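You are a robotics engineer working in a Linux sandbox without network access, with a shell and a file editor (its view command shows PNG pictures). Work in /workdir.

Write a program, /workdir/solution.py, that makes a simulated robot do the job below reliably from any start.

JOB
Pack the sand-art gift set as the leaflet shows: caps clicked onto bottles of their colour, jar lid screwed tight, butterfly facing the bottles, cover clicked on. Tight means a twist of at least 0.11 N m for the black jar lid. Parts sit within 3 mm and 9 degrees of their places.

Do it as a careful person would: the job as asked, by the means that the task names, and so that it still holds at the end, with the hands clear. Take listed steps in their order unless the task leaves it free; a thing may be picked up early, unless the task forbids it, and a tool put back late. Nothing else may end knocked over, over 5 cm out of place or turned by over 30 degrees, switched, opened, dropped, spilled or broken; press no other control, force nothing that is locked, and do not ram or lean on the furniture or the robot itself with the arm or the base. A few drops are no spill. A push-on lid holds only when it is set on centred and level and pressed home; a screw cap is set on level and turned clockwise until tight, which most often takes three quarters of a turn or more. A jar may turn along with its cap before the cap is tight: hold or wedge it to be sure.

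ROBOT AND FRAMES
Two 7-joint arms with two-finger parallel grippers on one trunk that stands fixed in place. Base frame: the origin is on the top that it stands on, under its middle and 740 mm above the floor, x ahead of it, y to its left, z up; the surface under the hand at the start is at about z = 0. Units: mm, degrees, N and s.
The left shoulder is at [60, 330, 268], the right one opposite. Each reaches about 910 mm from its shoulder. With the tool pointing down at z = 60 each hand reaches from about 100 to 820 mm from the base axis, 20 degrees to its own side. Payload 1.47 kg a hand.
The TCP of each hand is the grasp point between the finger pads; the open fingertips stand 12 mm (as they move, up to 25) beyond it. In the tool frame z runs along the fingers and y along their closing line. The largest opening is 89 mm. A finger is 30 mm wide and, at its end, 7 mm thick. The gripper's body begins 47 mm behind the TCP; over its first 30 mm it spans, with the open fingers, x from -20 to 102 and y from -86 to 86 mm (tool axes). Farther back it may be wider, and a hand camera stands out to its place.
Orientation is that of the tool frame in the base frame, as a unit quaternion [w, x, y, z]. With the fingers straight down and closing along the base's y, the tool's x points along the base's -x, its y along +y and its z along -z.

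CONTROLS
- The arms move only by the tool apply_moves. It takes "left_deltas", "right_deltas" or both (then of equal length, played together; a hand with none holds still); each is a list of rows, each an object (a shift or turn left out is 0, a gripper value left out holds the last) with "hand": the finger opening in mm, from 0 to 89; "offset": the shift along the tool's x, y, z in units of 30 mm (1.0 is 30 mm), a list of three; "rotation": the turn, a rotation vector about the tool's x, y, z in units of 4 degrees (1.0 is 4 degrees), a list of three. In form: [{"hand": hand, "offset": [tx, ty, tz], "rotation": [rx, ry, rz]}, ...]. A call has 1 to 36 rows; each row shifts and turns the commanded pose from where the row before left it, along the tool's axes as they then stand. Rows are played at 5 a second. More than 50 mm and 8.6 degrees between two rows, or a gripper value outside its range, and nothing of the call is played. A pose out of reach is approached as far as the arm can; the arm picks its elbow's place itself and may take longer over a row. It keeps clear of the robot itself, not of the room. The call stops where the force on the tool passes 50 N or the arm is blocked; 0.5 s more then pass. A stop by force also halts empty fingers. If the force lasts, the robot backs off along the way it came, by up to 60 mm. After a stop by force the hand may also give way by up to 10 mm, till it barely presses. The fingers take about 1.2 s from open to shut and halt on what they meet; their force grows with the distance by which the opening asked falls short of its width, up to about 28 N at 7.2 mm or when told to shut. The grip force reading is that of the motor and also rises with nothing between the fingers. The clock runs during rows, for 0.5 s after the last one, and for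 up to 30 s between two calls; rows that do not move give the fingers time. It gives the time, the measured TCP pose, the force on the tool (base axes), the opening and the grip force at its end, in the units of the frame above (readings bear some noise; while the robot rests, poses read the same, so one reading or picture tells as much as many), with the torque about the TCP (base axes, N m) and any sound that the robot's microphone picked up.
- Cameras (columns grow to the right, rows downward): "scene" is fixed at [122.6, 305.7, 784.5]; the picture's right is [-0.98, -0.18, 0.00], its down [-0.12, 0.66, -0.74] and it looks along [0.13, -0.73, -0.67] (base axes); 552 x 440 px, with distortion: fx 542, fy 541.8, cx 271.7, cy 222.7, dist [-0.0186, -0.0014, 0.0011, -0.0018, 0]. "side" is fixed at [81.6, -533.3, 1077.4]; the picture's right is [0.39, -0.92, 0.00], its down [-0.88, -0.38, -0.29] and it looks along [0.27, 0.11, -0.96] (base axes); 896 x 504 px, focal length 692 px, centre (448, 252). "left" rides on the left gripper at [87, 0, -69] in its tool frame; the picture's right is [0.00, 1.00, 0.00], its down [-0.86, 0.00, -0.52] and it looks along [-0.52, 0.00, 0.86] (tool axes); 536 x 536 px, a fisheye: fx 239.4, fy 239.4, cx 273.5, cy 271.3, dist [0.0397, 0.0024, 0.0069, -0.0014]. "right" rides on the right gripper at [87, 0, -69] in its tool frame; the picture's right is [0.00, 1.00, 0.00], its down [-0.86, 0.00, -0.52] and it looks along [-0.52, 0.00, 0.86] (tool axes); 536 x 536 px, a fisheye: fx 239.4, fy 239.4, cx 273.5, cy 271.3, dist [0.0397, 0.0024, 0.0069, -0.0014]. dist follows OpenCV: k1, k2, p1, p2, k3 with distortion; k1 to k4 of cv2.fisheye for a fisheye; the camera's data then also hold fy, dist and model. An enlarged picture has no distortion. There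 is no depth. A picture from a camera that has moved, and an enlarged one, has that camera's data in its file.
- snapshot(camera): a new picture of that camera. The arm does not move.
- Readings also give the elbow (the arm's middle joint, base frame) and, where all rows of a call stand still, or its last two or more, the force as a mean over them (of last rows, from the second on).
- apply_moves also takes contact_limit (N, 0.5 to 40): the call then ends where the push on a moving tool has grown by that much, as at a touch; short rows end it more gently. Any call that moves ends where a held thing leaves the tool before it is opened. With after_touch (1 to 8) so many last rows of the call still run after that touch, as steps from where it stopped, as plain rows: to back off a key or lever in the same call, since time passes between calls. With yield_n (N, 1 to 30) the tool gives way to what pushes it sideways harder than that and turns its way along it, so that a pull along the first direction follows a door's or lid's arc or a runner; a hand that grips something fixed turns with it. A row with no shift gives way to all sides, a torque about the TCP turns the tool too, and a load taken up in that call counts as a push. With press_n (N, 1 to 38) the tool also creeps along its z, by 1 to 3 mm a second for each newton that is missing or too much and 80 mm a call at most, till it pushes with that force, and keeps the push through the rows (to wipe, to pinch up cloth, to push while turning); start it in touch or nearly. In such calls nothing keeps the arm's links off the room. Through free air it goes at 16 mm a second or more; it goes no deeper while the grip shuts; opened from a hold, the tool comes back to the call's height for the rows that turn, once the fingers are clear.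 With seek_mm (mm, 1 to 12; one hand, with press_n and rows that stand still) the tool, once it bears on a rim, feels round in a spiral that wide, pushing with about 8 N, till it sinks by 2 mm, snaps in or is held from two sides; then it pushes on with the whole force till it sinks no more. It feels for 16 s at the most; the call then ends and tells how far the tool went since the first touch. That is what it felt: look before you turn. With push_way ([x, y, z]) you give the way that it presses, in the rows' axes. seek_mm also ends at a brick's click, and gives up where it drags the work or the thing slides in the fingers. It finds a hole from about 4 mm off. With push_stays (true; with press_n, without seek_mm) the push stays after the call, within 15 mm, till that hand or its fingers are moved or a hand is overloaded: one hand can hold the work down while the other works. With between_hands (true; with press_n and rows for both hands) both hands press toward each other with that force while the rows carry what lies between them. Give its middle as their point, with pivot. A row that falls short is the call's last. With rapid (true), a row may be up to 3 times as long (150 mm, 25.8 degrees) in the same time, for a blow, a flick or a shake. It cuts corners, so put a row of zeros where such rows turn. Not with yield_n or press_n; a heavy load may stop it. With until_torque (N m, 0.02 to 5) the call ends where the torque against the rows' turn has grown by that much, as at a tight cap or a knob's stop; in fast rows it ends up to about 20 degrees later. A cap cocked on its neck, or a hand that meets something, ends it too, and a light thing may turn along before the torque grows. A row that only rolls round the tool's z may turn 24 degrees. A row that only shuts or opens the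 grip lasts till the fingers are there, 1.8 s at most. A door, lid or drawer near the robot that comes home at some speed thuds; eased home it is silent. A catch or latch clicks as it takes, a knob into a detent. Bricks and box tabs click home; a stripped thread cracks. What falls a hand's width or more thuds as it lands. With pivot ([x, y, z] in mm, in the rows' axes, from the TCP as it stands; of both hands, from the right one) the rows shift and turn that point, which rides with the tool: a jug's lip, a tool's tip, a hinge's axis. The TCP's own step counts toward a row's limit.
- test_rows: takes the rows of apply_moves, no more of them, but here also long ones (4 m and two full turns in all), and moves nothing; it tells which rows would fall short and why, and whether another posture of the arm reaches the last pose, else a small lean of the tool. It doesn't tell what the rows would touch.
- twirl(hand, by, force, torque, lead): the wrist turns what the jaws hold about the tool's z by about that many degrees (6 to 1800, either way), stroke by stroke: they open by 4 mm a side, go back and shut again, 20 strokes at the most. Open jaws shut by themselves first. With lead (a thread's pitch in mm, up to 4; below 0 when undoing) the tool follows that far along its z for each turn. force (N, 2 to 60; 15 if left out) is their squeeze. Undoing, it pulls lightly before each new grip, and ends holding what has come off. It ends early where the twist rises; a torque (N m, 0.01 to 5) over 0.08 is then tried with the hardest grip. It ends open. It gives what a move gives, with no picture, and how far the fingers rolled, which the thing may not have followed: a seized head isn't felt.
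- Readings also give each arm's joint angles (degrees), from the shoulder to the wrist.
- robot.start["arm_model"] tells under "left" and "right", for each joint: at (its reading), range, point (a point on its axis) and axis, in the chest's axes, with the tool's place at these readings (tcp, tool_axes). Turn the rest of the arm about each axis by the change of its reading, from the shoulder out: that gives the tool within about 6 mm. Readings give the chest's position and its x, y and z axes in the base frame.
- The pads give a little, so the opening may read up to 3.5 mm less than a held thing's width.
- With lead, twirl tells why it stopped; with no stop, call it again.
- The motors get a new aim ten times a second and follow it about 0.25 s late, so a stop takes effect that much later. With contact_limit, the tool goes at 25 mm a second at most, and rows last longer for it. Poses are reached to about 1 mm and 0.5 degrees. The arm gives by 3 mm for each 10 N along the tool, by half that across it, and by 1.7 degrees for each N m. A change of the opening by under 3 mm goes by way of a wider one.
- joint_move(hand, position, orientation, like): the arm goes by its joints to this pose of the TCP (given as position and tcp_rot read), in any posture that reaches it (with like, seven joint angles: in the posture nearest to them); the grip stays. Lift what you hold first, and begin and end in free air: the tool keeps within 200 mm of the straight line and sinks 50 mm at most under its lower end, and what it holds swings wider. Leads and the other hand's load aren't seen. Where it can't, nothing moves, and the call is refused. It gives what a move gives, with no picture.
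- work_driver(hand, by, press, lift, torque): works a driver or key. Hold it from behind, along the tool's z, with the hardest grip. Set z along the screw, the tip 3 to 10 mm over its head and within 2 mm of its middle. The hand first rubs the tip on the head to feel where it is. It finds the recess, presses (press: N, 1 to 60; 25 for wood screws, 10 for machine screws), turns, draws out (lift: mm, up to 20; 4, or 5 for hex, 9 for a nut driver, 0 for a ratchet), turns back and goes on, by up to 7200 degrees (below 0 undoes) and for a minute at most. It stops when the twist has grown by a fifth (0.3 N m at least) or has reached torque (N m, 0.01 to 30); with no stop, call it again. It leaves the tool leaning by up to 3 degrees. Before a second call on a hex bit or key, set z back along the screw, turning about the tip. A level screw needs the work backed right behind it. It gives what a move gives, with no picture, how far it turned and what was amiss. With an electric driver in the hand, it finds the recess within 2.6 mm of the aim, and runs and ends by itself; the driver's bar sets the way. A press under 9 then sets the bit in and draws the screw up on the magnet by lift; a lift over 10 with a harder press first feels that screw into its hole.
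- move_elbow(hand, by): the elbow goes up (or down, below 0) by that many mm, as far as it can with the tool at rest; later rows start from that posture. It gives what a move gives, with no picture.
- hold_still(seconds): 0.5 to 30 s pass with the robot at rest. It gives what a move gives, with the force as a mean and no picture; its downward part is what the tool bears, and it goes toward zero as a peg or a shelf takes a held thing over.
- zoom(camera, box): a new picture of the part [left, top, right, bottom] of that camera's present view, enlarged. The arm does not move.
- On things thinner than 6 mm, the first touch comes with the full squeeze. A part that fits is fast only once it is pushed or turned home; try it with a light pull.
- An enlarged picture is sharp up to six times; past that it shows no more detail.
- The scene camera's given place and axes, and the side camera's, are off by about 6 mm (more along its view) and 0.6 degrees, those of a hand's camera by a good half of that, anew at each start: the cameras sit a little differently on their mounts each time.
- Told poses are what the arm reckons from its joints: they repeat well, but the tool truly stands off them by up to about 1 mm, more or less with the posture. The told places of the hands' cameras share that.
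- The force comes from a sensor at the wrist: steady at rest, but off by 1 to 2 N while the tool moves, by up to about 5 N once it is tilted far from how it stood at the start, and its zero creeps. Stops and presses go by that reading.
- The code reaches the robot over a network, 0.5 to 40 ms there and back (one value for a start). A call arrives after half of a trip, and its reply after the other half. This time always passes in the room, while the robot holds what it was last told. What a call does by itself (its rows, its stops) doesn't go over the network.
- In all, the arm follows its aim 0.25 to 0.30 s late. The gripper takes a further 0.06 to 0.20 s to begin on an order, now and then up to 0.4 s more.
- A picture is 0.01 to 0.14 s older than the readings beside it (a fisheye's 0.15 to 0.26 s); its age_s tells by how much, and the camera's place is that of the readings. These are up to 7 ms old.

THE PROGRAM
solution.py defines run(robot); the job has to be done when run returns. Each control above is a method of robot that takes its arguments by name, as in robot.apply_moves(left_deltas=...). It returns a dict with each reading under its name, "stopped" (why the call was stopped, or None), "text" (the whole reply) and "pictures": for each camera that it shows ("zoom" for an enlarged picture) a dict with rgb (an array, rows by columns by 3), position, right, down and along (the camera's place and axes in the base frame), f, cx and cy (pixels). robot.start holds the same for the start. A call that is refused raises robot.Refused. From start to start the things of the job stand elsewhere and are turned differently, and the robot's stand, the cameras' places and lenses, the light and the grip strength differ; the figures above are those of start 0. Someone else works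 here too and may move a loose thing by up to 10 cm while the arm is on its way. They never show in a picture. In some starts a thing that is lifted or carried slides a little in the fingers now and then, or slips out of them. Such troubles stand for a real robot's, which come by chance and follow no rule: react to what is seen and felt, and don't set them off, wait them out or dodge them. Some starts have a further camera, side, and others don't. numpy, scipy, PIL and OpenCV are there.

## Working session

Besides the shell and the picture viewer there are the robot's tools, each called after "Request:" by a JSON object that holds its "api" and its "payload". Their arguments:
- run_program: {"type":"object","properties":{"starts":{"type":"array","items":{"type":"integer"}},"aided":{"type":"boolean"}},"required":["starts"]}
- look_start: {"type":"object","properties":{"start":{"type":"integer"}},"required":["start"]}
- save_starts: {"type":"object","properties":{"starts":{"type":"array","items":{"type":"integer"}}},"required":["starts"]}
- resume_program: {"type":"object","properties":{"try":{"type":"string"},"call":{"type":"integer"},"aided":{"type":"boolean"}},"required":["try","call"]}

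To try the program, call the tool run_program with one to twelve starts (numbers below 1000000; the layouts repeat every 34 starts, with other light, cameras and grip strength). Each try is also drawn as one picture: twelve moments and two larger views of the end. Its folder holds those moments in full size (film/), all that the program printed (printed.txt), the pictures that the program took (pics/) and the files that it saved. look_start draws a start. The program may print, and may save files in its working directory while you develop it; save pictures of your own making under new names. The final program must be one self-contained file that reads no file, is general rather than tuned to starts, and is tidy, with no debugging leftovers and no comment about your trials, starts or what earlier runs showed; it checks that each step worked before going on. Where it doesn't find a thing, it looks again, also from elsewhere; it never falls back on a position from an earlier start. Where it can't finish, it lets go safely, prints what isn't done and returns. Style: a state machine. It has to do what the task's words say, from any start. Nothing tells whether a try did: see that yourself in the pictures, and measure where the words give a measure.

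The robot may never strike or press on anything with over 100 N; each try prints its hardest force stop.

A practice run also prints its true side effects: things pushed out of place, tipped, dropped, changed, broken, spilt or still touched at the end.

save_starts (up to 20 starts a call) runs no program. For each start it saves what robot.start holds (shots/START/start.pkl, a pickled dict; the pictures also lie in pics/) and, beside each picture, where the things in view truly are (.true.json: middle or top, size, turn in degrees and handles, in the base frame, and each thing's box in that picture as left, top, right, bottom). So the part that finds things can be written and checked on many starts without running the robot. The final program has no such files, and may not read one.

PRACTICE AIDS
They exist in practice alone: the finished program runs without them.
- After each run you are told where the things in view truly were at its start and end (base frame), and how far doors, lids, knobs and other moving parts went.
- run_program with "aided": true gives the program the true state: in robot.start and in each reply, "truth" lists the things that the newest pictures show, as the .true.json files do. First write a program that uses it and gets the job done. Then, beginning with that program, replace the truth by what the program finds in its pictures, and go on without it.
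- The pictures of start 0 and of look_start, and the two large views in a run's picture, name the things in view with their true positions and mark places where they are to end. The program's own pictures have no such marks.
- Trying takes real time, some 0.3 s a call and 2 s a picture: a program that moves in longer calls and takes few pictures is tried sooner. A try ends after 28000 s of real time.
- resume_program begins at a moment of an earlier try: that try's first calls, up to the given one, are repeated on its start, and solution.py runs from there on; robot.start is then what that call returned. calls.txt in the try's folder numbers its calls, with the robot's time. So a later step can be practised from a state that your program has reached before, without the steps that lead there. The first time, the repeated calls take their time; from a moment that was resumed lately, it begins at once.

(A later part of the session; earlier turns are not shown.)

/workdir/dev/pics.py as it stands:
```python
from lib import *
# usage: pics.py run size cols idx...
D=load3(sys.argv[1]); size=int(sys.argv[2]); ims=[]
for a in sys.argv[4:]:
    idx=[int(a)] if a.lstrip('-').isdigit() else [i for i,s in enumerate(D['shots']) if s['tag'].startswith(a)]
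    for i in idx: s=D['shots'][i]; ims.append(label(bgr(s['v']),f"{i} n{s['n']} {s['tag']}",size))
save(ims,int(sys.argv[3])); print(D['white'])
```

Request:
{"api": "run_program", "payload": {"starts": [136,139,140,145,146,147,150,151,168], "aided": true}}

```text
start 136: the program ran to its end; ended at 979 s after 799 calls; force stops 1, the hardest at 62 N; side effects: none; picture: runs/033_start136/film.png
truly, at the start (base frame, mm): red sand bottle middle [307.0, -698.0, 39.0], turned -164.0 degrees; yellow sand bottle middle [569.0, -690.0, 14.0], turned -97.0 degrees; green sand bottle middle [306.0, -376.0, 39.0], turned -150.0 degrees; blue sand bottle middle [240.0, -337.0, 39.0], turned 35.0 degrees; pink sand bottle middle [208.0, -686.0, 39.0], turned -4.0 degrees; glitter jar middle [369.0, -585.0, 33.0], turned -106.0 degrees; orange funnel middle [176.0, -535.0, 22.0], turned -72.0 degrees; stick tube middle [229.0, -112.0, 46.0], turned 115.0 degrees; teal brush middle [271.0, -425.0, 47.0], turned -90.0 degrees; butterfly card pack middle [271.0, -155.0, 51.0], turned -90.0 degrees; red nozzle cap middle [300.0, -581.0, 25.0], turned -47.0 degrees; yellow nozzle cap middle [452.0, -719.0, 25.0], turned -42.0 degrees; green nozzle cap middle [445.0, -547.0, 25.0], turned -18.0 degrees; blue nozzle cap middle [162.0, -421.0, 13.0], turned 27.0 degrees; pink nozzle cap middle [286.0, -489.0, 25.0], turned -115.0 degrees; black jar lid middle [379.0, -693.0, 18.0], turned 24.0 degrees
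truly, at the end (base frame, mm): red sand bottle middle [436.0, -338.0, 45.0], turned -153.0 degrees; yellow sand bottle middle [436.0, -376.0, 45.0], turned -3.0 degrees; green sand bottle middle [436.0, -414.0, 45.0], turned 156.0 degrees; blue sand bottle middle [436.0, -453.0, 45.0], turned 121.0 degrees; pink sand bottle middle [436.0, -490.0, 45.0], turned -118.0 degrees; glitter jar middle [284.0, -571.0, 33.0], turned -97.0 degrees; orange funnel middle [176.0, -535.0, 22.0], turned -72.0 degrees; stick tube middle [229.0, -112.0, 46.0], turned 115.0 degrees; teal brush middle [271.0, -425.0, 47.0], turned -90.0 degrees; butterfly card pack middle [271.0, -155.0, 51.0], turned -90.0 degrees; red nozzle cap middle [436.0, -338.0, 75.0], turned -65.0 degrees; yellow nozzle cap middle [436.0, -376.0, 75.0], turned 152.0 degrees; green nozzle cap middle [436.0, -414.0, 75.0], turned -23.0 degrees; blue nozzle cap middle [436.0, -453.0, 75.0], turned -29.0 degrees; pink nozzle cap middle [436.0, -490.0, 75.0], turned 167.0 degrees; black jar lid middle [284.0, -571.0, 56.0], turned -164.0 degrees
APPROACH, jar: no longer there
SCREW, lid: it is not on the jar
SET_DOWN, lid: something is in the way
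SET_DOWN, lid: something is in the way
SET_DOWN, lid: something is in the way
TAKE, lid: the fingers met something on their way down
APPROACH, lid: no longer there
TAKE, lid: the fingers did not close on it
SET_DOWN, lid: the hand was stopped in free air
Not done: lid, funnel, tube, brush, card, cover

start 139: the program ran to its end; ended at 965 s after 800 calls; force stops 0; side effects: none; picture: runs/033_start139/film.png
truly, at the start (base frame, mm): red sand bottle middle [154.0, -175.0, 14.0], turned 89.0 degrees; yellow sand bottle middle [562.0, -450.0, 27.0], turned 51.0 degrees; green sand bottle middle [416.0, -305.0, 39.0], turned 73.0 degrees; blue sand bottle middle [270.0, -222.0, 39.0], turned 145.0 degrees; pink sand bottle middle [558.0, -401.0, 27.0], turned 91.0 degrees; glitter jar middle [345.0, -453.0, 33.0], turned 0.0 degrees; orange funnel middle [219.0, 68.0, 34.0], turned -103.0 degrees; stick tube middle [237.0, -381.0, 46.0], turned 66.0 degrees; teal brush middle [271.0, -175.0, 47.0], turned -90.0 degrees; butterfly card pack middle [271.0, 95.0, 51.0], turned -90.0 degrees; red nozzle cap middle [301.0, -277.0, 25.0], turned 30.0 degrees; yellow nozzle cap middle [276.0, -427.0, 25.0], turned 141.0 degrees; green nozzle cap middle [228.0, -64.0, 25.0], turned 151.0 degrees; blue nozzle cap middle [429.0, -382.0, 25.0], turned 173.0 degrees; pink nozzle cap middle [511.0, -340.0, 25.0], turned 90.0 degrees; black jar lid middle [197.0, -250.0, 14.0], turned 52.0 degrees
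truly, at the end (base frame, mm): red sand bottle middle [437.0, -87.0, 45.0], turned 149.0 degrees; yellow sand bottle middle [437.0, -125.0, 45.0], turned -111.0 degrees; green sand bottle middle [437.0, -163.0, 45.0], turned -158.0 degrees; blue sand bottle middle [437.0, -201.0, 45.0], turned 154.0 degrees; pink sand bottle middle [437.0, -239.0, 45.0], turned 77.0 degrees; glitter jar middle [376.0, -93.0, 39.0], turned -128.0 degrees; orange funnel middle [376.0, -153.0, 42.0], turned -58.0 degrees; stick tube middle [376.0, -202.0, 52.0], turned 155.0 degrees; teal brush middle [377.0, -242.0, 53.0], turned -44.0 degrees; butterfly card pack middle [472.0, -163.0, 57.0], turned -90.0 degrees; red nozzle cap middle [437.0, -87.0, 75.0], turned 99.0 degrees; yellow nozzle cap middle [437.0, -125.0, 75.0], turned -159.0 degrees; green nozzle cap middle [437.0, -163.0, 75.0], turned 169.0 degrees; blue nozzle cap middle [437.0, -201.0, 75.0], turned -112.0 degrees; pink nozzle cap middle [437.0, -239.0, 75.0], turned -166.0 degrees; black jar lid middle [376.0, -93.0, 58.0], turned -91.0 degrees
The gift set is packed.

start 140: the program ran to its end; ended at 1112 s after 877 calls; force stops 0; side effects: none; picture: runs/033_start140/film.png
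truly, at the start (base frame, mm): red sand bottle middle [324.0, -500.0, 39.0], turned 83.0 degrees; yellow sand bottle middle [156.0, -468.0, 14.0], turned 83.0 degrees; green sand bottle middle [172.0, -304.0, 14.0], turned 96.0 degrees; blue sand bottle middle [295.0, -372.0, 39.0], turned 17.0 degrees; pink sand bottle middle [424.0, -346.0, 39.0], turned 1.0 degrees; glitter jar middle [537.0, -467.0, 21.0], turned -135.0 degrees; orange funnel middle [225.0, -141.0, 34.0], turned 2.0 degrees; stick tube middle [176.0, -236.0, 34.0], turned 120.0 degrees; teal brush middle [271.0, -225.0, 47.0], turned -90.0 degrees; butterfly card pack middle [271.0, 45.0, 51.0], turned -90.0 degrees; red nozzle cap middle [532.0, -526.0, 17.0], turned 78.0 degrees; yellow nozzle cap middle [407.0, -443.0, 25.0], turned 44.0 degrees; green nozzle cap middle [286.0, -293.0, 25.0], turned -170.0 degrees; blue nozzle cap middle [218.0, -374.0, 25.0], turned -113.0 degrees; pink nozzle cap middle [358.0, -409.0, 25.0], turned 151.0 degrees; black jar lid middle [273.0, -435.0, 18.0], turned -109.0 degrees
truly, at the end (base frame, mm): red sand bottle middle [437.0, -138.0, 45.0], turned -7.0 degrees; yellow sand bottle middle [437.0, -175.0, 45.0], turned -48.0 degrees; green sand bottle middle [437.0, -212.0, 45.0], turned -27.0 degrees; blue sand bottle middle [438.0, -250.0, 45.0], turned 76.0 degrees; pink sand bottle middle [437.0, -289.0, 45.0], turned 142.0 degrees; glitter jar middle [378.0, -142.0, 39.0], turned -147.0 degrees; orange funnel middle [377.0, -203.0, 42.0], turned 28.0 degrees; stick tube middle [377.0, -252.0, 52.0], turned 166.0 degrees; teal brush middle [376.0, -291.0, 53.0], turned -33.0 degrees; butterfly card pack middle [473.0, -213.0, 57.0], turned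 -90.0 degrees; red nozzle cap middle [437.0, -138.0, 75.0], turned -54.0 degrees; yellow nozzle cap middle [437.0, -175.0, 75.0], turned 148.0 degrees; green nozzle cap middle [437.0, -212.0, 75.0], turned -53.0 degrees; blue nozzle cap middle [438.0, -250.0, 75.0], turned -14.0 degrees; pink nozzle cap middle [437.0, -289.0, 75.0], turned -122.0 degrees; black jar lid middle [378.0, -142.0, 58.0], turned 70.0 degrees
CARRY, red cap: it slipped out of the fingers
The gift set is packed.

start 145: the program ran to its end; ended at 1064 s after 833 calls; force stops 0; side effects: none; picture: runs/033_start145/film.png
truly, at the start (base frame, mm): red sand bottle middle [302.0, -88.0, 39.0], turned 170.0 degrees; yellow sand bottle middle [550.0, -452.0, 27.0], turned -28.0 degrees; green sand bottle middle [261.0, -314.0, 39.0], turned -166.0 degrees; blue sand bottle middle [487.0, -332.0, 39.0], turned 16.0 degrees; pink sand bottle middle [312.0, -344.0, 39.0], turned -107.0 degrees; glitter jar middle [167.0, -336.0, 21.0], turned -60.0 degrees; orange funnel middle [397.0, -358.0, 34.0], turned 39.0 degrees; stick tube middle [172.0, 72.0, 9.0], turned 89.0 degrees; teal brush middle [271.0, -175.0, 47.0], turned -90.0 degrees; butterfly card pack middle [271.0, 95.0, 51.0], turned -90.0 degrees; red nozzle cap middle [176.0, -440.0, 13.0], turned -2.0 degrees; yellow nozzle cap middle [212.0, -402.0, 25.0], turned 9.0 degrees; green nozzle cap middle [166.0, -181.0, 13.0], turned 179.0 degrees; blue nozzle cap middle [176.0, -141.0, 13.0], turned -56.0 degrees; pink nozzle cap middle [188.0, -481.0, 13.0], turned 107.0 degrees; black jar lid middle [296.0, -467.0, 18.0], turned -57.0 degrees
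truly, at the end (base frame, mm): red sand bottle middle [438.0, -86.0, 45.0], turned -163.0 degrees; yellow sand bottle middle [437.0, -124.0, 45.0], turned 173.0 degrees; green sand bottle middle [438.0, -162.0, 45.0], turned -74.0 degrees; blue sand bottle middle [437.0, -201.0, 45.0], turned 91.0 degrees; pink sand bottle middle [437.0, -239.0, 45.0], turned -25.0 degrees; glitter jar middle [167.0, -336.0, 21.0], turned -60.0 degrees; orange funnel middle [397.0, -358.0, 34.0], turned 39.0 degrees; stick tube middle [172.0, 72.0, 9.0], turned 89.0 degrees; teal brush middle [271.0, -175.0, 47.0], turned -90.0 degrees; butterfly card pack middle [271.0, 95.0, 51.0], turned -90.0 degrees; red nozzle cap middle [438.0, -86.0, 75.0], turned 65.0 degrees; yellow nozzle cap middle [437.0, -124.0, 75.0], turned 98.0 degrees; green nozzle cap middle [438.0, -162.0, 75.0], turned -126.0 degrees; blue nozzle cap middle [437.0, -201.0, 75.0], turned 155.0 degrees; pink nozzle cap middle [437.0, -239.0, 75.0], turned 98.0 degrees; black jar lid middle [296.0, -467.0, 18.0], turned -57.0 degrees
TAKE, pink cap: the fingers did not close on it
APPROACH, jar: the arm does not get there
APPROACH, jar: the arm does not get there
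APPROACH, jar: the arm does not get there
APPROACH, jar: the arm does not get there
APPROACH, jar: the arm does not get there
APPROACH, jar: the arm met something on its way
APPROACH, jar: the arm does not get there
APPROACH, jar: the arm does not get there
Not done: jar, lid, funnel, tube, brush, card, cover

start 146: the program ran to its end; ended at 1876 s after 1493 calls; force stops 0; side effects: none; picture: runs/033_start146/film.png
truly, at the start (base frame, mm): red sand bottle middle [557.0, -513.0, 14.0], turned 91.0 degrees; yellow sand bottle middle [555.0, -444.0, 27.0], turned 70.0 degrees; green sand bottle middle [421.0, -408.0, 39.0], turned -95.0 degrees; blue sand bottle middle [360.0, -422.0, 39.0], turned 142.0 degrees; pink sand bottle middle [270.0, -440.0, 39.0], turned -63.0 degrees; glitter jar middle [447.0, -517.0, 33.0], turned 25.0 degrees; orange funnel middle [184.0, -173.0, 14.0], turned 55.0 degrees; stick tube middle [176.0, -3.0, 34.0], turned -60.0 degrees; teal brush middle [271.0, -225.0, 47.0], turned -90.0 degrees; butterfly card pack middle [271.0, 45.0, 51.0], turned -90.0 degrees; red nozzle cap middle [227.0, -494.0, 25.0], turned -177.0 degrees; yellow nozzle cap middle [279.0, -302.0, 25.0], turned 140.0 degrees; green nozzle cap middle [190.0, -431.0, 13.0], turned 24.0 degrees; blue nozzle cap middle [184.0, -240.0, 13.0], turned 166.0 degrees; pink nozzle cap middle [182.0, -287.0, 13.0], turned 48.0 degrees; black jar lid middle [432.0, -353.0, 18.0], turned -87.0 degrees
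truly, at the end (base frame, mm): red sand bottle middle [399.0, -289.0, 45.0], turned 11.0 degrees; yellow sand bottle middle [399.0, -252.0, 45.0], turned -127.0 degrees; green sand bottle middle [398.0, -214.0, 45.0], turned -168.0 degrees; blue sand bottle middle [399.0, -174.0, 45.0], turned 68.0 degrees; pink sand bottle middle [398.0, -137.0, 45.0], turned -146.0 degrees; glitter jar middle [459.0, -284.0, 39.0], turned -56.0 degrees; orange funnel middle [458.0, -224.0, 42.0], turned -149.0 degrees; stick tube middle [459.0, -175.0, 52.0], turned 123.0 degrees; teal brush middle [459.0, -135.0, 53.0], turned 144.0 degrees; butterfly card pack middle [362.0, -214.0, 57.0], turned 90.0 degrees; red nozzle cap middle [399.0, -289.0, 75.0], turned 82.0 degrees; yellow nozzle cap middle [399.0, -252.0, 75.0], turned -125.0 degrees; green nozzle cap middle [398.0, -214.0, 75.0], turned -31.0 degrees; blue nozzle cap middle [399.0, -174.0, 75.0], turned 49.0 degrees; pink nozzle cap middle [398.0, -137.0, 75.0], turned -91.0 degrees; black jar lid middle [459.0, -284.0, 58.0], turned 51.0 degrees
INSPECT, lid: not where it was seen
APPROACH, lid: no longer there
APPROACH, lid: no longer there
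INSERT, cover: it does not go in
SET_DOWN, cover: something is in the way
SET_DOWN, cover: something is in the way
SET_DOWN, cover: something is in the way
INSERT, cover: it does not go in
SET_DOWN, cover: something is in the way
SET_DOWN, cover: something is in the way
SET_DOWN, cover: something is in the way
Not done: cover

start 147: the program ran to its end; ended at 857 s after 630 calls; force stops 0; side effects: none; picture: runs/033_start147/film.png
truly, at the start (base frame, mm): red sand bottle middle [381.0, -466.0, 39.0], turned -142.0 degrees; yellow sand bottle middle [397.0, -528.0, 39.0], turned 110.0 degrees; green sand bottle middle [235.0, -131.0, 39.0], turned -50.0 degrees; blue sand bottle middle [251.0, -303.0, 39.0], turned 73.0 degrees; pink sand bottle middle [564.0, -528.0, 14.0], turned 91.0 degrees; glitter jar middle [182.0, -343.0, 21.0], turned 53.0 degrees; orange funnel middle [176.0, -166.0, 22.0], turned 84.0 degrees; stick tube middle [380.0, -418.0, 46.0], turned -85.0 degrees; teal brush middle [271.0, -225.0, 47.0], turned -90.0 degrees; butterfly card pack middle [271.0, 45.0, 51.0], turned -90.0 degrees; red nozzle cap middle [485.0, -363.0, 25.0], turned 90.0 degrees; yellow nozzle cap middle [190.0, -219.0, 13.0], turned 91.0 degrees; green nozzle cap middle [284.0, -193.0, 25.0], turned -176.0 degrees; blue nozzle cap middle [186.0, -540.0, 11.0], turned 115.0 degrees; pink nozzle cap middle [306.0, -376.0, 25.0], turned 48.0 degrees; black jar lid middle [200.0, -410.0, 16.0], turned 147.0 degrees
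truly, at the end (base frame, mm): red sand bottle middle [437.0, -136.0, 45.0], turned -150.0 degrees; yellow sand bottle middle [437.0, -174.0, 45.0], turned -29.0 degrees; green sand bottle middle [436.0, -212.0, 45.0], turned 41.0 degrees; blue sand bottle middle [436.0, -250.0, 45.0], turned 164.0 degrees; pink sand bottle middle [435.0, -288.0, 45.0], turned -118.0 degrees; glitter jar middle [182.0, -343.0, 21.0], turned 53.0 degrees; orange funnel middle [176.0, -166.0, 22.0], turned 84.0 degrees; stick tube middle [380.0, -418.0, 46.0], turned -85.0 degrees; teal brush middle [271.0, -225.0, 47.0], turned -90.0 degrees; butterfly card pack middle [271.0, 45.0, 51.0], turned -90.0 degrees; red nozzle cap middle [437.0, -136.0, 75.0], turned -131.0 degrees; yellow nozzle cap middle [436.0, -174.0, 75.0], turned 170.0 degrees; green nozzle cap middle [436.0, -212.0, 75.0], turned 178.0 degrees; blue nozzle cap middle [186.0, -540.0, 11.0], turned 115.0 degrees; pink nozzle cap middle [306.0, -376.0, 25.0], turned 48.0 degrees; black jar lid middle [200.0, -410.0, 15.0], turned 147.0 degrees
PLAN, blue cap: no way to take it
PLAN, blue cap: no way to take it
PLAN, blue cap: no way to take it
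PLAN, blue cap: no way to take it
PLAN, blue cap: no way to take it
PLAN, blue cap: no way to take it
PLAN, blue cap: no way to take it
PLAN, blue cap: no way to take it
Not done: blue cap, pink cap, jar, lid, funnel, tube, brush, card, cover

start 150: the program ran to its end; ended at 1017 s after 797 calls; force stops 0; side effects: none; picture: runs/033_start150/film.png
truly, at the start (base frame, mm): red sand bottle middle [358.0, -390.0, 39.0], turned 83.0 degrees; yellow sand bottle middle [398.0, -449.0, 39.0], turned 12.0 degrees; green sand bottle middle [124.0, -516.0, 27.0], turned 108.0 degrees; blue sand bottle middle [124.0, -460.0, 14.0], turned -93.0 degrees; pink sand bottle middle [263.0, -376.0, 39.0], turned 175.0 degrees; glitter jar middle [213.0, -310.0, 33.0], turned 136.0 degrees; orange funnel middle [148.0, -133.0, 22.0], turned -137.0 degrees; stick tube middle [263.0, 104.0, 46.0], turned -9.0 degrees; teal brush middle [221.0, -225.0, 47.0], turned -90.0 degrees; butterfly card pack middle [221.0, 45.0, 51.0], turned -90.0 degrees; red nozzle cap middle [399.0, -385.0, 25.0], turned 7.0 degrees; yellow nozzle cap middle [205.0, -117.0, 25.0], turned 96.0 degrees; green nozzle cap middle [247.0, -177.0, 25.0], turned 38.0 degrees; blue nozzle cap middle [140.0, -274.0, 13.0], turned -70.0 degrees; pink nozzle cap middle [398.0, -524.0, 25.0], turned 8.0 degrees; black jar lid middle [281.0, -500.0, 18.0], turned -90.0 degrees
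truly, at the end (base frame, mm): red sand bottle middle [387.0, -136.0, 45.0], turned 112.0 degrees; yellow sand bottle middle [387.0, -175.0, 45.0], turned 87.0 degrees; green sand bottle middle [387.0, -212.0, 45.0], turned -8.0 degrees; blue sand bottle middle [386.0, -251.0, 45.0], turned -161.0 degrees; pink sand bottle middle [386.0, -289.0, 45.0], turned -98.0 degrees; glitter jar middle [213.0, -310.0, 33.0], turned 136.0 degrees; orange funnel middle [148.0, -133.0, 22.0], turned -137.0 degrees; stick tube middle [263.0, 104.0, 46.0], turned -9.0 degrees; teal brush middle [221.0, -225.0, 47.0], turned -90.0 degrees; butterfly card pack middle [221.0, 45.0, 51.0], turned -90.0 degrees; red nozzle cap middle [387.0, -136.0, 75.0], turned 92.0 degrees; yellow nozzle cap middle [387.0, -175.0, 75.0], turned 90.0 degrees; green nozzle cap middle [387.0, -212.0, 75.0], turned -13.0 degrees; blue nozzle cap middle [140.0, -274.0, 13.0], turned -70.0 degrees; pink nozzle cap middle [398.0, -524.0, 25.0], turned 8.0 degrees; black jar lid middle [281.0, -500.0, 18.0], turned -90.0 degrees
INSPECT, green bottle: no free way for the arm
INSPECT, green bottle: no free way for the arm
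APPROACH, blue cap: the arm does not get there
TAKE, blue cap: the hand was stopped in free air
APPROACH, blue cap: the arm does not get there
APPROACH, blue cap: the arm does not get there
APPROACH, blue cap: the arm does not get there
APPROACH, blue cap: the arm does not get there
APPROACH, blue cap: the arm does not get there
APPROACH, blue cap: the arm does not get there
Not done: blue cap, pink cap, jar, lid, funnel, tube, brush, card, cover

start 151: the program ran to its end; ended at 1042 s after 857 calls; force stops 0; side effects: none; picture: runs/033_start151/film.png
truly, at the start (base frame, mm): red sand bottle middle [451.0, -598.0, 39.0], turned -132.0 degrees; yellow sand bottle middle [453.0, -529.0, 39.0], turned 99.0 degrees; green sand bottle middle [559.0, -564.0, 14.0], turned -87.0 degrees; blue sand bottle middle [375.0, -491.0, 39.0], turned 54.0 degrees; pink sand bottle middle [271.0, -489.0, 39.0], turned -153.0 degrees; glitter jar middle [277.0, -625.0, 33.0], turned 39.0 degrees; orange funnel middle [187.0, -297.0, 22.0], turned 95.0 degrees; stick tube middle [277.0, -559.0, 46.0], turned -9.0 degrees; teal brush middle [271.0, -325.0, 47.0], turned -90.0 degrees; butterfly card pack middle [271.0, -55.0, 51.0], turned -90.0 degrees; red nozzle cap middle [276.0, -427.0, 25.0], turned -142.0 degrees; yellow nozzle cap middle [183.0, -249.0, 13.0], turned 104.0 degrees; green nozzle cap middle [409.0, -546.0, 25.0], turned 141.0 degrees; blue nozzle cap middle [193.0, -631.0, 13.0], turned -86.0 degrees; pink nozzle cap middle [431.0, -471.0, 25.0], turned -72.0 degrees; black jar lid middle [160.0, -472.0, 6.0], turned -98.0 degrees
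truly, at the end (base frame, mm): red sand bottle middle [437.0, -238.0, 45.0], turned -117.0 degrees; yellow sand bottle middle [436.0, -275.0, 45.0], turned 173.0 degrees; green sand bottle middle [436.0, -313.0, 45.0], turned 86.0 degrees; blue sand bottle middle [436.0, -352.0, 45.0], turned 162.0 degrees; pink sand bottle middle [436.0, -389.0, 45.0], turned 166.0 degrees; glitter jar middle [377.0, -242.0, 39.0], turned 77.0 degrees; orange funnel middle [376.0, -303.0, 42.0], turned 16.0 degrees; stick tube middle [375.0, -351.0, 52.0], turned -51.0 degrees; teal brush middle [375.0, -391.0, 53.0], turned -156.0 degrees; butterfly card pack middle [472.0, -314.0, 57.0], turned -90.0 degrees; red nozzle cap middle [437.0, -238.0, 75.0], turned -58.0 degrees; yellow nozzle cap middle [436.0, -275.0, 75.0], turned 84.0 degrees; green nozzle cap middle [436.0, -313.0, 75.0], turned 91.0 degrees; blue nozzle cap middle [436.0, -352.0, 75.0], turned -132.0 degrees; pink nozzle cap middle [436.0, -389.0, 75.0], turned -143.0 degrees; black jar lid middle [377.0, -242.0, 58.0], turned -109.0 degrees
TAKE, yellow cap: the fingers did not close on it
The gift set is packed.

start 168: the program ran to its end; ended at 523 s after 325 calls; force stops 0; side effects: none; picture: runs/033_start168/film.png
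truly, at the start (base frame, mm): red sand bottle middle [478.0, -482.0, 39.0], turned 86.0 degrees; yellow sand bottle middle [545.0, -524.0, 14.0], turned 97.0 degrees; green sand bottle middle [353.0, -499.0, 39.0], turned -107.0 degrees; blue sand bottle middle [299.0, -433.0, 39.0], turned 42.0 degrees; pink sand bottle middle [404.0, -373.0, 39.0], turned 154.0 degrees; glitter jar middle [411.0, -484.0, 33.0], turned -65.0 degrees; orange funnel middle [289.0, -133.0, 34.0], turned -97.0 degrees; stick tube middle [185.0, -329.0, 34.0], turned 116.0 degrees; teal brush middle [271.0, -225.0, 47.0], turned -90.0 degrees; butterfly card pack middle [271.0, 45.0, 51.0], turned -90.0 degrees; red nozzle cap middle [305.0, -513.0, 25.0], turned 120.0 degrees; yellow nozzle cap middle [187.0, -401.0, 13.0], turned 107.0 degrees; green nozzle cap middle [169.0, -203.0, 9.0], turned 18.0 degrees; blue nozzle cap middle [220.0, -266.0, 25.0], turned -22.0 degrees; pink nozzle cap middle [220.0, -514.0, 25.0], turned 22.0 degrees; black jar lid middle [247.0, -328.0, 18.0], turned 41.0 degrees
truly, at the end (base frame, mm): red sand bottle middle [435.0, -137.0, 45.0], turned 8.0 degrees; yellow sand bottle middle [545.0, -524.0, 14.0], turned 97.0 degrees; green sand bottle middle [353.0, -499.0, 39.0], turned -107.0 degrees; blue sand bottle middle [299.0, -433.0, 39.0], turned 42.0 degrees; pink sand bottle middle [404.0, -373.0, 39.0], turned 154.0 degrees; glitter jar middle [411.0, -484.0, 33.0], turned -65.0 degrees; orange funnel middle [289.0, -133.0, 34.0], turned -97.0 degrees; stick tube middle [185.0, -329.0, 34.0], turned 116.0 degrees; teal brush middle [271.0, -225.0, 47.0], turned -90.0 degrees; butterfly card pack middle [271.0, 45.0, 51.0], turned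 -90.0 degrees; red nozzle cap middle [305.0, -513.0, 25.0], turned 120.0 degrees; yellow nozzle cap middle [187.0, -401.0, 13.0], turned 107.0 degrees; green nozzle cap middle [169.0, -203.0, 9.0], turned 18.0 degrees; blue nozzle cap middle [220.0, -266.0, 25.0], turned -21.0 degrees; pink nozzle cap middle [220.0, -514.0, 25.0], turned 22.0 degrees; black jar lid middle [247.0, -328.0, 18.0], turned 41.0 degrees
INSPECT, yellow bottle: not where it was seen
PLAN, yellow bottle: no way to take it
PLAN, yellow bottle: no way to take it
PLAN, yellow bottle: no way to take it
PLAN, yellow bottle: no way to take it
PLAN, yellow bottle: no way to take it
PLAN, yellow bottle: no way to take it
PLAN, yellow bottle: no way to take it
Not done: yellow bottle, green bottle, blue bottle, pink bottle, red cap, yellow cap, green cap, blue cap, pink cap, jar, lid, funnel, tube, brush, card, cover
```

```bash
cd /workdir && f=runs/033_start136/log.txt; n=$(grep -n 'APPROACH jar' $f | head -1 | cut -d: -f1); tail -n +$n $f | grep -v -E '^    (funnel|tube|brush|card|cover) ' | cut -c1-200 | head -90
```

```text
[473 p95 t552 cpu57] APPROACH jar
  refit err[-77.8  19.9   0.3] tilt 0/0 edges=0.07 paint=-0.93 shift=[ 0.38 -0.12 -0.  ]
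>>> APPROACH, jar: no longer there
[477 p96 t557 cpu57] RECOVER jar
[478 p96 t560 cpu57] SURVEY jar
    jar [  31. -192.   33.] err[-0.3  0.3  0.2] tilt 0/0
    lid [ -37. -280.   18.] err[ 0.1 -0.4  0.2] tilt 0/0
[502 p103 t586 cpu65] CHOOSE jar
[502 p103 t586 cpu65] INSPECT jar
  inspect err[-0.1  0.4  0.5] tilt 1/0 edges=0.80 paint=0.57
  settled err[-0.1  0.4  0.3] tilt 0/0 
[509 p105 t602 cpu66] PLAN jar
  plan move=c49 h17 w38 p0 t0/0 r12/8 lift40/50 open48 seat doubtful=cover
  inspect cover [ 419.7 -217.3   12.2] tilt 2 edges=0.71 paint=0.96
  settled cover [ 419.8 -214.4   12.2] tilt 0 
  plan move=c50 h17 w38 p0 t0/0 r12/8 lift40/50 open48 seat doubtful=None
[515 p107 t610 cpu68] APPROACH jar
  refit err[-0.3  0.1  0.2] tilt 0/0 edges=0.79 paint=0.49 shift=[-0.15 -0.29 -0.06]
  gone shares={'lid': 0.93}
[521 p109 t617 cpu68] TAKE jar
  grasp err[-0.3 -0.9  0.2] tilt 0/0 width=38.00 wanted=38 force=[1.  0.1 0.6]
[528 p109 t626 cpu68] CARRY jar
  in hand err[-0.1 -0.   0.2] tilt 0/0 unmoved=0.77 share=0.78 x=[-0.17 -0.05  0.33  1.41 -0.02]
[532 p110 t630 cpu68] INSERT jar
  in hand err[-0.5 -0.4  0.3] tilt 0/0 unmoved=0.79 share=0.81 x=[-0.14 -0.02  0.33  1.5   0.04]
  seat share=1.00 x=[ 0.41 -1.29]
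  insert err[-0.5 -0.3  0.1] tilt 0/0 short=0.15 force=[0.1 0.2 0.7] sounds=
[541 p111 t639 cpu68] RELEASE jar
[543 p111 t641 cpu68] CHECK jar
  refit err[ 0.4 -0.   0.2] tilt 3/0 edges=0.93 paint=0.36 shift=[ 0.4  -1.03  0.24]
  packed err[-0.  1. -0.] tilt 0/0 
[545 p112 t642 cpu69] CHOOSE jar
[545 p112 t642 cpu69] INSPECT lid
  inspect err[ 0.4 -0.  -0.3] tilt 2/0 edges=0.96 paint=0.96
  settled err[ 0.2 -0.   0.1] tilt 0/0 
[553 p114 t652 cpu70] PLAN lid
  plan move=c54 h20 w40 p10 t10/10 r16/8 lift40/50 open50 seat doubtful=None
[553 p114 t652 cpu71] APPROACH lid
  refit err[ 0.4 -0.3 -0. ] tilt 0/0 edges=0.91 paint=0.95 shift=[ 0.19 -0.24 -0.1 ]
[557 p115 t658 cpu71] TAKE lid
  grasp err[ 0.4 -0.3 -0. ] tilt 0/0 width=39.60 wanted=40.40 force=[ 0.7  0.2 -0.4]
[564 p115 t666 cpu71] CARRY lid
  in hand err[-0.5  1.   0.1] tilt 0/0 unmoved=1.00 share=0.99 x=[ 0.02 -0.3   0.29  1.33 -0.14]
[568 p116 t672 cpu71] INSERT lid
  in hand err[-0.5  0.9  0.1] tilt 0/0 unmoved=0.99 share=0.99 x=[ 0.08 -0.26  0.29  0.88 -0.13]
  seat share=0.87 x=[-0.78 -0.55]
  insert err[-0.4  0.3 -0.4] tilt 0/0 short=3.66 force=[-0.3 -0.2  1.2] sounds=
[577 p117 t681 cpu71] RELEASE lid
[579 p117 t683 cpu71] SCREW lid
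  refit err[-0.3 -0.5 -0.1] tilt 0/0 edges=0.96 paint=-0.57 shift=[-0.28 -1.51 -0.05]
>>> SCREW, lid: it is not on the jar
[583 p118 t686 cpu72] RECOVER lid
[584 p118 t688 cpu72] SURVEY lid
    lid [-38.  65.  54.] err[ 2.  -3.8 -7.9] tilt 56/0
[607 p125 t712 cpu79] CHOOSE lid
[607 p125 t712 cpu79] INSPECT lid
  inspect err[-1.6 -2.7 -6.5] tilt 54/0 edges=0.62 paint=0.53
  settled err[-1.6 -2.7 -6.5] tilt 54/0 
[613 p127 t727 cpu80] PLAN lid
  plan move=c106 h39 w40 p40 t14/40 r15/12 lift50/40 open50 stage0[-150. -165.   12.] doubtful=None
[613 p127 t727 cpu81] APPROACH lid
  refit err[-1.2 -2.4 -6.5] tilt 54/0 edges=0.51 paint=0.75 shift=[0.41 0.34 0.01]
  gone shares={'brush': 0.61, 'card': 0.93, 'cover': 0.0}
[619 p129 t736 cpu81] TAKE lid
  grasp err[-1.2 -2.4 -6.5] tilt 54/0 width=39.20 wanted=40.40 force=[0.5 0.  0.3]
[626 p129 t745 cpu81] CARRY lid
  in hand err[-4.6 -0.1 -5.8] tilt 0/54 unmoved=0.38 share=0.35 x=[-0.73 -0.02 -0.11 -4.78  0.02]
[630 p130 t750 cpu82] SET_DOWN lid
>>> SET_DOWN, lid: something is in the way
[633 p130 t753 cpu82] RECOVER lid
[634 p130 t755 cpu82] CARRY lid
  in hand err[-4.9  2.7 -6.6] tilt 0/79 unmoved=0.23 share=0.27 x=[ 7.26 -0.   -0.05 -0.55 -0.01]
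[637 p131 t758 cpu82] SET_DOWN lid
>>> SET_DOWN, lid: something is in the way
[640 p131 t761 cpu82] RECOVER lid
[641 p131 t763 cpu82] CARRY lid
  in hand err[-4.5  2.7 -6.5] tilt 0/80 unmoved=0.26 share=0.28 x=[-1.79 -0.11 -0.14 -1.95  0.03]
[645 p132 t767 cpu82] SET_DOWN lid
>>> SET_DOWN, lid: something is in the way
[647 p132 t770 cpu82] RECOVER lid
[648 p132 t772 cpu82] CARRY lid
  in hand err[ 5.   2.8 -6.7] tilt 0/81 unmoved=0.31 share=0.52 x=[ 3.1   0.03 -0.01 -1.26  0.07]
[652 p133 t776 cpu83] SET_DOWN lid
[655 p133 t780 cpu83] RELEASE lid
[657 p133 t782 cpu83] CHOOSE lid
[657 p133 t782 cpu83] INSPECT lid
  inspect err[-0.2 -0.9 -2. ] tilt 25/89 edges=0.46 paint=0.28
  settled err[-0.2 -0.9 -2. ] tilt 25/89 
[663 p135 t788 cpu83] PLAN lid
  plan move=c54 h10 w40 p0 t25/0 r14/15 lift40/40 open50 stage0[-150. -165.   12.] doubtful=None
```

```bash
cd /workdir/dev && python3 pics.py 033_start136 330 4 113 114 116 117 119 125 126 127
```

```text
[113.82 114.44 107.34]
```

View /workdir/view/a.png

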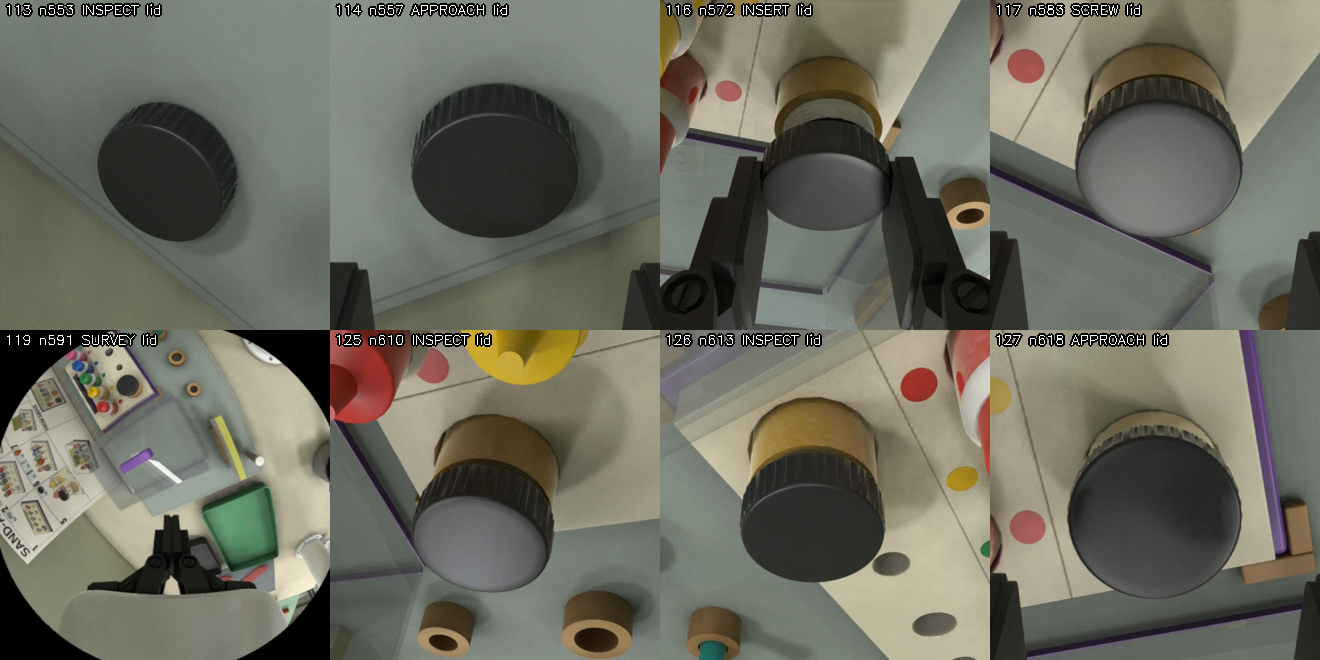

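```bash
cd /workdir && f=runs/033_start146/log.txt; grep -n -B3 '>>> .*lid' $f | cut -c1-200; n=$(grep -n 'AUDIT' $f | head -1 | cut -d: -f1); tail -n +$n $f | grep -v -E '^    (funnel|tube|brush|card) ' | cut -c1-260 | head -60
```

```text
290-[494 p100 t586 cpu60] CHOOSE jar
291-[494 p100 t586 cpu60] INSPECT lid
292-  inspect err[ -71.  -185.9   -2.3] tilt 52/0 edges=0.56 paint=0.13
293:>>> INSPECT, lid: not where it was seen
--
307-  plan move=c40 h16 w40 p0 t0/0 r16/8 lift40/50 open50 seat doubtful=None
308-[532 p111 t640 cpu70] APPROACH lid
309-  refit err[-0.1  0.2 -0.1] tilt 0/0 edges=0.96 paint=-0.57 shift=[ 0.08  0.3  -0.06]
310:>>> APPROACH, lid: no longer there
--
324-  plan move=c39 h16 w40 p0 t0/0 r15/8 lift40/50 open50 seat doubtful=None
325-[569 p121 t688 cpu80] APPROACH lid
326-  refit err[ 0.   0.3 -0.1] tilt 0/0 edges=0.94 paint=-0.62 shift=[-0.13  0.29 -0.06]
327:>>> APPROACH, lid: no longer there
[859 p170 t1090 cpu120] AUDIT cover
  gone shares={'red bottle': 0.2, 'yellow bottle': -0.07, 'green bottle': 0.01, 'blue bottle': 0.47, 'pink bottle': 0.64, 'red cap': 0.86, 'yellow cap': 0.78, 'green cap': 0.9, 'blue cap': 0.89, 'pink cap': 0.84, 'jar': 0.47, 'lid': 0.2, 'funnel': 0.9, 'tube':
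[870 p173 t1106 cpu122] CHOOSE cover
[870 p173 t1106 cpu122] INSPECT cover
  inspect [422.7  32.9  12.3] tilt 1 edges=0.75 paint=0.97
  settled [420.9  33.   12.2] tilt 0 
[876 p175 t1115 cpu122] PLAN cover
  plan move=c22 h0 w16 p0 t0/0 r14/7 lift40/100 open26 seat doubtful=None
[876 p175 t1115 cpu122] APPROACH cover
  refit [421.1  33.3  12.2] tilt 0 edges=0.91 paint=0.95 shift=[0.16 0.23 0.02]
[880 p176 t1120 cpu123] TAKE cover
  grasp [421.1  33.3  12.2] tilt 0 width=16.00 wanted=16.00 force=[ 0.   0.6 -0.4]
[887 p176 t1128 cpu123] CARRY cover
  in hand [ 415.9 -211.6  118. ] tilt 0 unmoved=0.71 share=0.87 x=[ 3.87  0.16 -0.08  0.81 -0.01]
[892 p177 t1134 cpu123] INSERT cover
  in hand [ 415.9 -212.    41. ] tilt 0 unmoved=0.72 share=0.87 x=[ 3.84  0.15 -0.08  0.83 -0.01]
  seat share=0.00 x=[0. 0.]
    !! heard snap in apply_moves
  insert [ 415.7 -212.6   23.9] tilt 0 short=5.96 force=[ 0.6  2.5 -0.9] sounds=snap
    !! apply_moves stopped: stopped in row 5 (right hand): it sank and bears again, or is held from two sides; the commanded pose is now the measured one
  seek [ 416.3 -212.    24.7] tilt 1 short=6.76 text=stopped in row 5 (right hand): it sank and bears again, or is held from two sides; the commanded pose is now the measured one
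>>> INSERT, cover: it does not go in
[903 p178 t1151 cpu123] RECOVER cover
[904 p178 t1154 cpu123] CARRY cover
  in hand [415.2  27.7  63. ] tilt 0 unmoved=0.81 share=0.93 x=[ 4.31  0.17 -0.15  3.35 -0.03]
[908 p179 t1158 cpu123] SET_DOWN cover
>>> SET_DOWN, cover: something is in the way
[911 p179 t1162 cpu123] RECOVER cover
[912 p179 t1164 cpu124] CARRY cover
  in hand [415.5  26.   52.9] tilt 0 unmoved=0.74 share=0.94 x=[ 3.78  0.17 -0.17 -0.76  0.09]
[916 p180 t1169 cpu124] SET_DOWN cover
>>> SET_DOWN, cover: something is in the way
[919 p180 t1173 cpu124] RECOVER cover
[920 p180 t1175 cpu124] CARRY cover
  in hand [414.8  27.1  62.6] tilt 0 unmoved=0.84 share=0.93 x=[ 0.31 -0.01 -0.07  2.6   0.09]
[924 p181 t1180 cpu124] SET_DOWN cover
>>> SET_DOWN, cover: something is in the way
[927 p181 t1183 cpu124] RECOVER cover
[928 p181 t1186 cpu124] CARRY cover
  in hand [415.9  26.7  52.7] tilt 0 unmoved=0.83 share=0.83 x=[ 0.33 -0.08 -0.06 -1.41  0.1 ]
[932 p182 t1191 cpu125] SET_DOWN cover
[935 p182 t1195 cpu125] RELEASE cover
[937 p182 t1197 cpu125] CHOOSE cover
[937 p182 t1197 cpu125] INSPECT cover
  inspect [424.3  30.3  18.4] tilt 4 edges=0.75 paint=0.93
  settled [417.2  28.8  18. ] tilt 0 
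[943 p184 t1204 cpu126] PLAN cover
  plan move=c28 h0 w16 p0 t0/0 r18/10 lift40/100 open26 seat doubtful=None
[943 p184 t1204 cpu126] APPROACH cover
  refit [417.4  29.4  18. ] tilt 0 edges=0.93 paint=0.93 shift=[0.16 0.61 0.04]
[948 p185 t1211 cpu126] TAKE cover
  grasp [417.4  29.4  18. ] tilt 0 width=16.00 wanted=16.00 force=[-2.3  0.1 -0.2]
[955 p185 t1219 cpu126] CARRY cover
  in hand [ 415.5 -213.   118. ] tilt 0 unmoved=0.84 share=0.87 x=[-0.43  0.32 -0.09  2.21 -0.01]
[959 p186 t1223 cpu126] INSERT cover
  in hand [ 416.3 -213.2   40.9] tilt 0 unmoved=0.84 share=0.86 x=[ 0.02  0.17 -0.08  2.71 -0.01]
  seat share=0.00 x=[0. 0.]
  insert [ 415.6 -213.2   17.8] tilt 0 short=-0.14 force=[0.3 0.3 0. ] sounds=
[968 p187 t1233 cpu126] CLICK cover
  click [ 416.5 -212.9   17.9] tilt 0 force=[-5.1 -1.1 14.4] sounds=
```

```bash
cd /workdir && f=runs/033_start145/log.txt; grep -n -B6 '>>> TAKE' $f | cut -c1-200;  grep -n -A14 -m1 'PLAN jar' $f | cut -c1-220; grep -n -B2 'met something' $f | cut -c1-300; echo; f=runs/033_start150/log.txt; grep -n -B3 '>>> INSPECT' $f | cut -c1-200;  grep -n -A10 -m1 'PLAN blue cap' $f | cut -c1-220;  grep -n -B4 '>>> TAKE' $f | cut -c1-300; echo; grep -n -B6 '>>> ' runs/033_start151/log.txt runs/033_start140/log.txt -h | cut -c1-200 | grep -v -E 'FINISH|CHOOSE'
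```

```text
236-[401 p83 t474 cpu55] APPROACH pink cap
237-  refit err[ 0.3  0.5 -0.4] tilt 0/0 edges=1.00 paint=0.90 shift=[-0.63  0.15  0.  ]
238-  gone shares={'jar': 0.0, 'lid': 0.52}
239-[408 p85 t486 cpu55] TAKE pink cap
240-    !! apply_moves stopped: stopped in row 1 (right hand): the held thing left the tool; the commanded pose is now the measured one
241-  grasp err[4.3 4.5 0.6] tilt 0/0 width=0.00 wanted=6.50 force=[-0.2 -1.5  3.2]
242:>>> TAKE, pink cap: the fingers did not close on it
298:[517 p106 t632 cpu72] PLAN jar
299-  plan move=c93 h21 w38 p30 t30/30 r21/12 lift40/50 open48 seat doubtful=None
300-[517 p106 t632 cpu77] APPROACH jar
301-    !! joint_move refused: it found no way there; nothing moved
302-    !! joint_move refused: it found no way there; nothing moved
303-    !! joint_move refused: it found no way there; nothing moved
304-    !! joint_move refused: it found no way there; nothing moved
305-    !! joint_move refused: it found no way there; nothing moved
306-    !! joint_move refused: it found no way there; nothing moved
307-    !! joint_move refused: it found no way there; nothing moved
308-    !! joint_move refused: it found no way there; nothing moved
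309-    !! joint_move refused: it found no way there; nothing moved
310->>> APPROACH, jar: the arm does not get there
311-[520 p106 t642 cpu77] RECOVER jar
312-[521 p106 t644 cpu77] SURVEY jar
429-[687 p151 t920 cpu178] APPROACH jar
430-    !! joint_move stopped: stopped (right hand): the arm was blocked (arm near the robot's body); the commanded pose is now the measured one
431:>>> APPROACH, jar: the arm met something on its way

64-  packed err[ 0.9  0.5 -0.6] tilt 0/0 
65-[118 p28 t147 cpu21] CHOOSE yellow bottle
66-[118 p28 t147 cpu21] INSPECT green bottle
67:>>> INSPECT, green bottle: no free way for the arm
--
84-    cover [  4. 247. 106.]
85-[146 p36 t179 cpu36] CHOOSE green bottle
86-[146 p36 t179 cpu36] INSPECT green bottle
87:>>> INSPECT, green bottle: no free way for the arm
262:[444 p95 t566 cpu96] PLAN blue cap
263-  plan move=c115 h38 w6 p40 t40/40 r26/8 lift40/40 open16 stage0[ -60. -195.   12.] doubtful=jar
264-  inspect jar err[0.8 0.2 0. ] tilt 1/0 edges=0.81 paint=0.72
265-  settled jar err[ 0.7  0.3 -0. ] tilt 0/0 
266-  plan move=c115 h38 w6 p40 t40/40 r26/8 lift40/40 open16 stage0[ -60. -195.   12.] doubtful=None
267-[450 p97 t576 cpu105] APPROACH blue cap
268-    !! joint_move refused: it found no way there; nothing moved
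269-    !! joint_move refused: it found no way there; nothing moved
270-    !! joint_move refused: it found no way there; nothing moved
271-    !! joint_move refused: it found no way there; nothing moved
272-    !! joint_move refused: it found no way there; nothing moved
298-[496 p110 t649 cpu131] APPROACH blue cap
299-  refit err[-0.3 -0.1 -0.5] tilt 0/0 edges=0.99 paint=0.72 shift=[-0.65 -0.91 -0.  ]
300-  gone shares={'jar': 0.78, 'funnel': 0.7, 'brush': 0.58}
301-[501 p112 t658 cpu132] TAKE blue cap
302:>>> TAKE, blue cap: the hand was stopped in free air

175-  plan move=c85 h42 w6 p20 t20/20 r20/7 lift50/40 open16 stage0[-165. -135.   12.] doubtful=None
176-[305 p65 t353 cpu49] APPROACH yellow cap
177-  refit err[ 0.3 -0.7 -0.2] tilt 0/0 edges=0.97 paint=0.89 shift=[-0.2   0.08  0.01]
178-  gone shares={'funnel': 0.86, 'brush': 0.83, 'card': 0.0}
179-[310 p67 t362 cpu49] TAKE yellow cap
180-  grasp err[ 55.3 -66.7  -0.2] tilt 0/0 width=0.00 wanted=6.50 force=[0.1 0.3 0.4]
181:>>> TAKE, yellow cap: the fingers did not close on it
--
478-[849 p163 t1032 cpu103] INSPECT cover
479-  inspect [ 415.3 -314.3   19. ] tilt 1 edges=0.69 paint=0.93
480-  settled [ 415.8 -313.4   18.4] tilt 0 
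481-  packed [ 416.3 -313.1   18.2] tilt 0 
484:>>> The gift set is packed.
--
170-[315 p65 t435 cpu89] APPROACH red cap
171-  refit err[0.4 0.4 0.8] tilt 35/35 edges=0.93 paint=0.90 shift=[ 0.55 -0.09  0.03]
172-  gone shares={'yellow cap': 0.86, 'pink cap': 0.0, 'jar': 0.39}
173-[322 p67 t445 cpu89] TAKE red cap
174-  grasp err[0.4 1.4 0.8] tilt 35/36 width=5.60 wanted=6.50 force=[0.8 0.1 1.5]
175-[329 p67 t454 cpu89] CARRY red cap
176:>>> CARRY, red cap: it slipped out of the fingers
--
492-[871 p165 t1105 cpu137] RELEASE cover
493-[873 p165 t1108 cpu137] CHECK cover
494-  refit [ 416.7 -213.7   19. ] tilt 1 edges=0.92 paint=0.95 shift=[0.87 0.32 0.95]
495-  packed [ 416.  -213.1   18. ] tilt 0 
498:>>> The gift set is packed.
```

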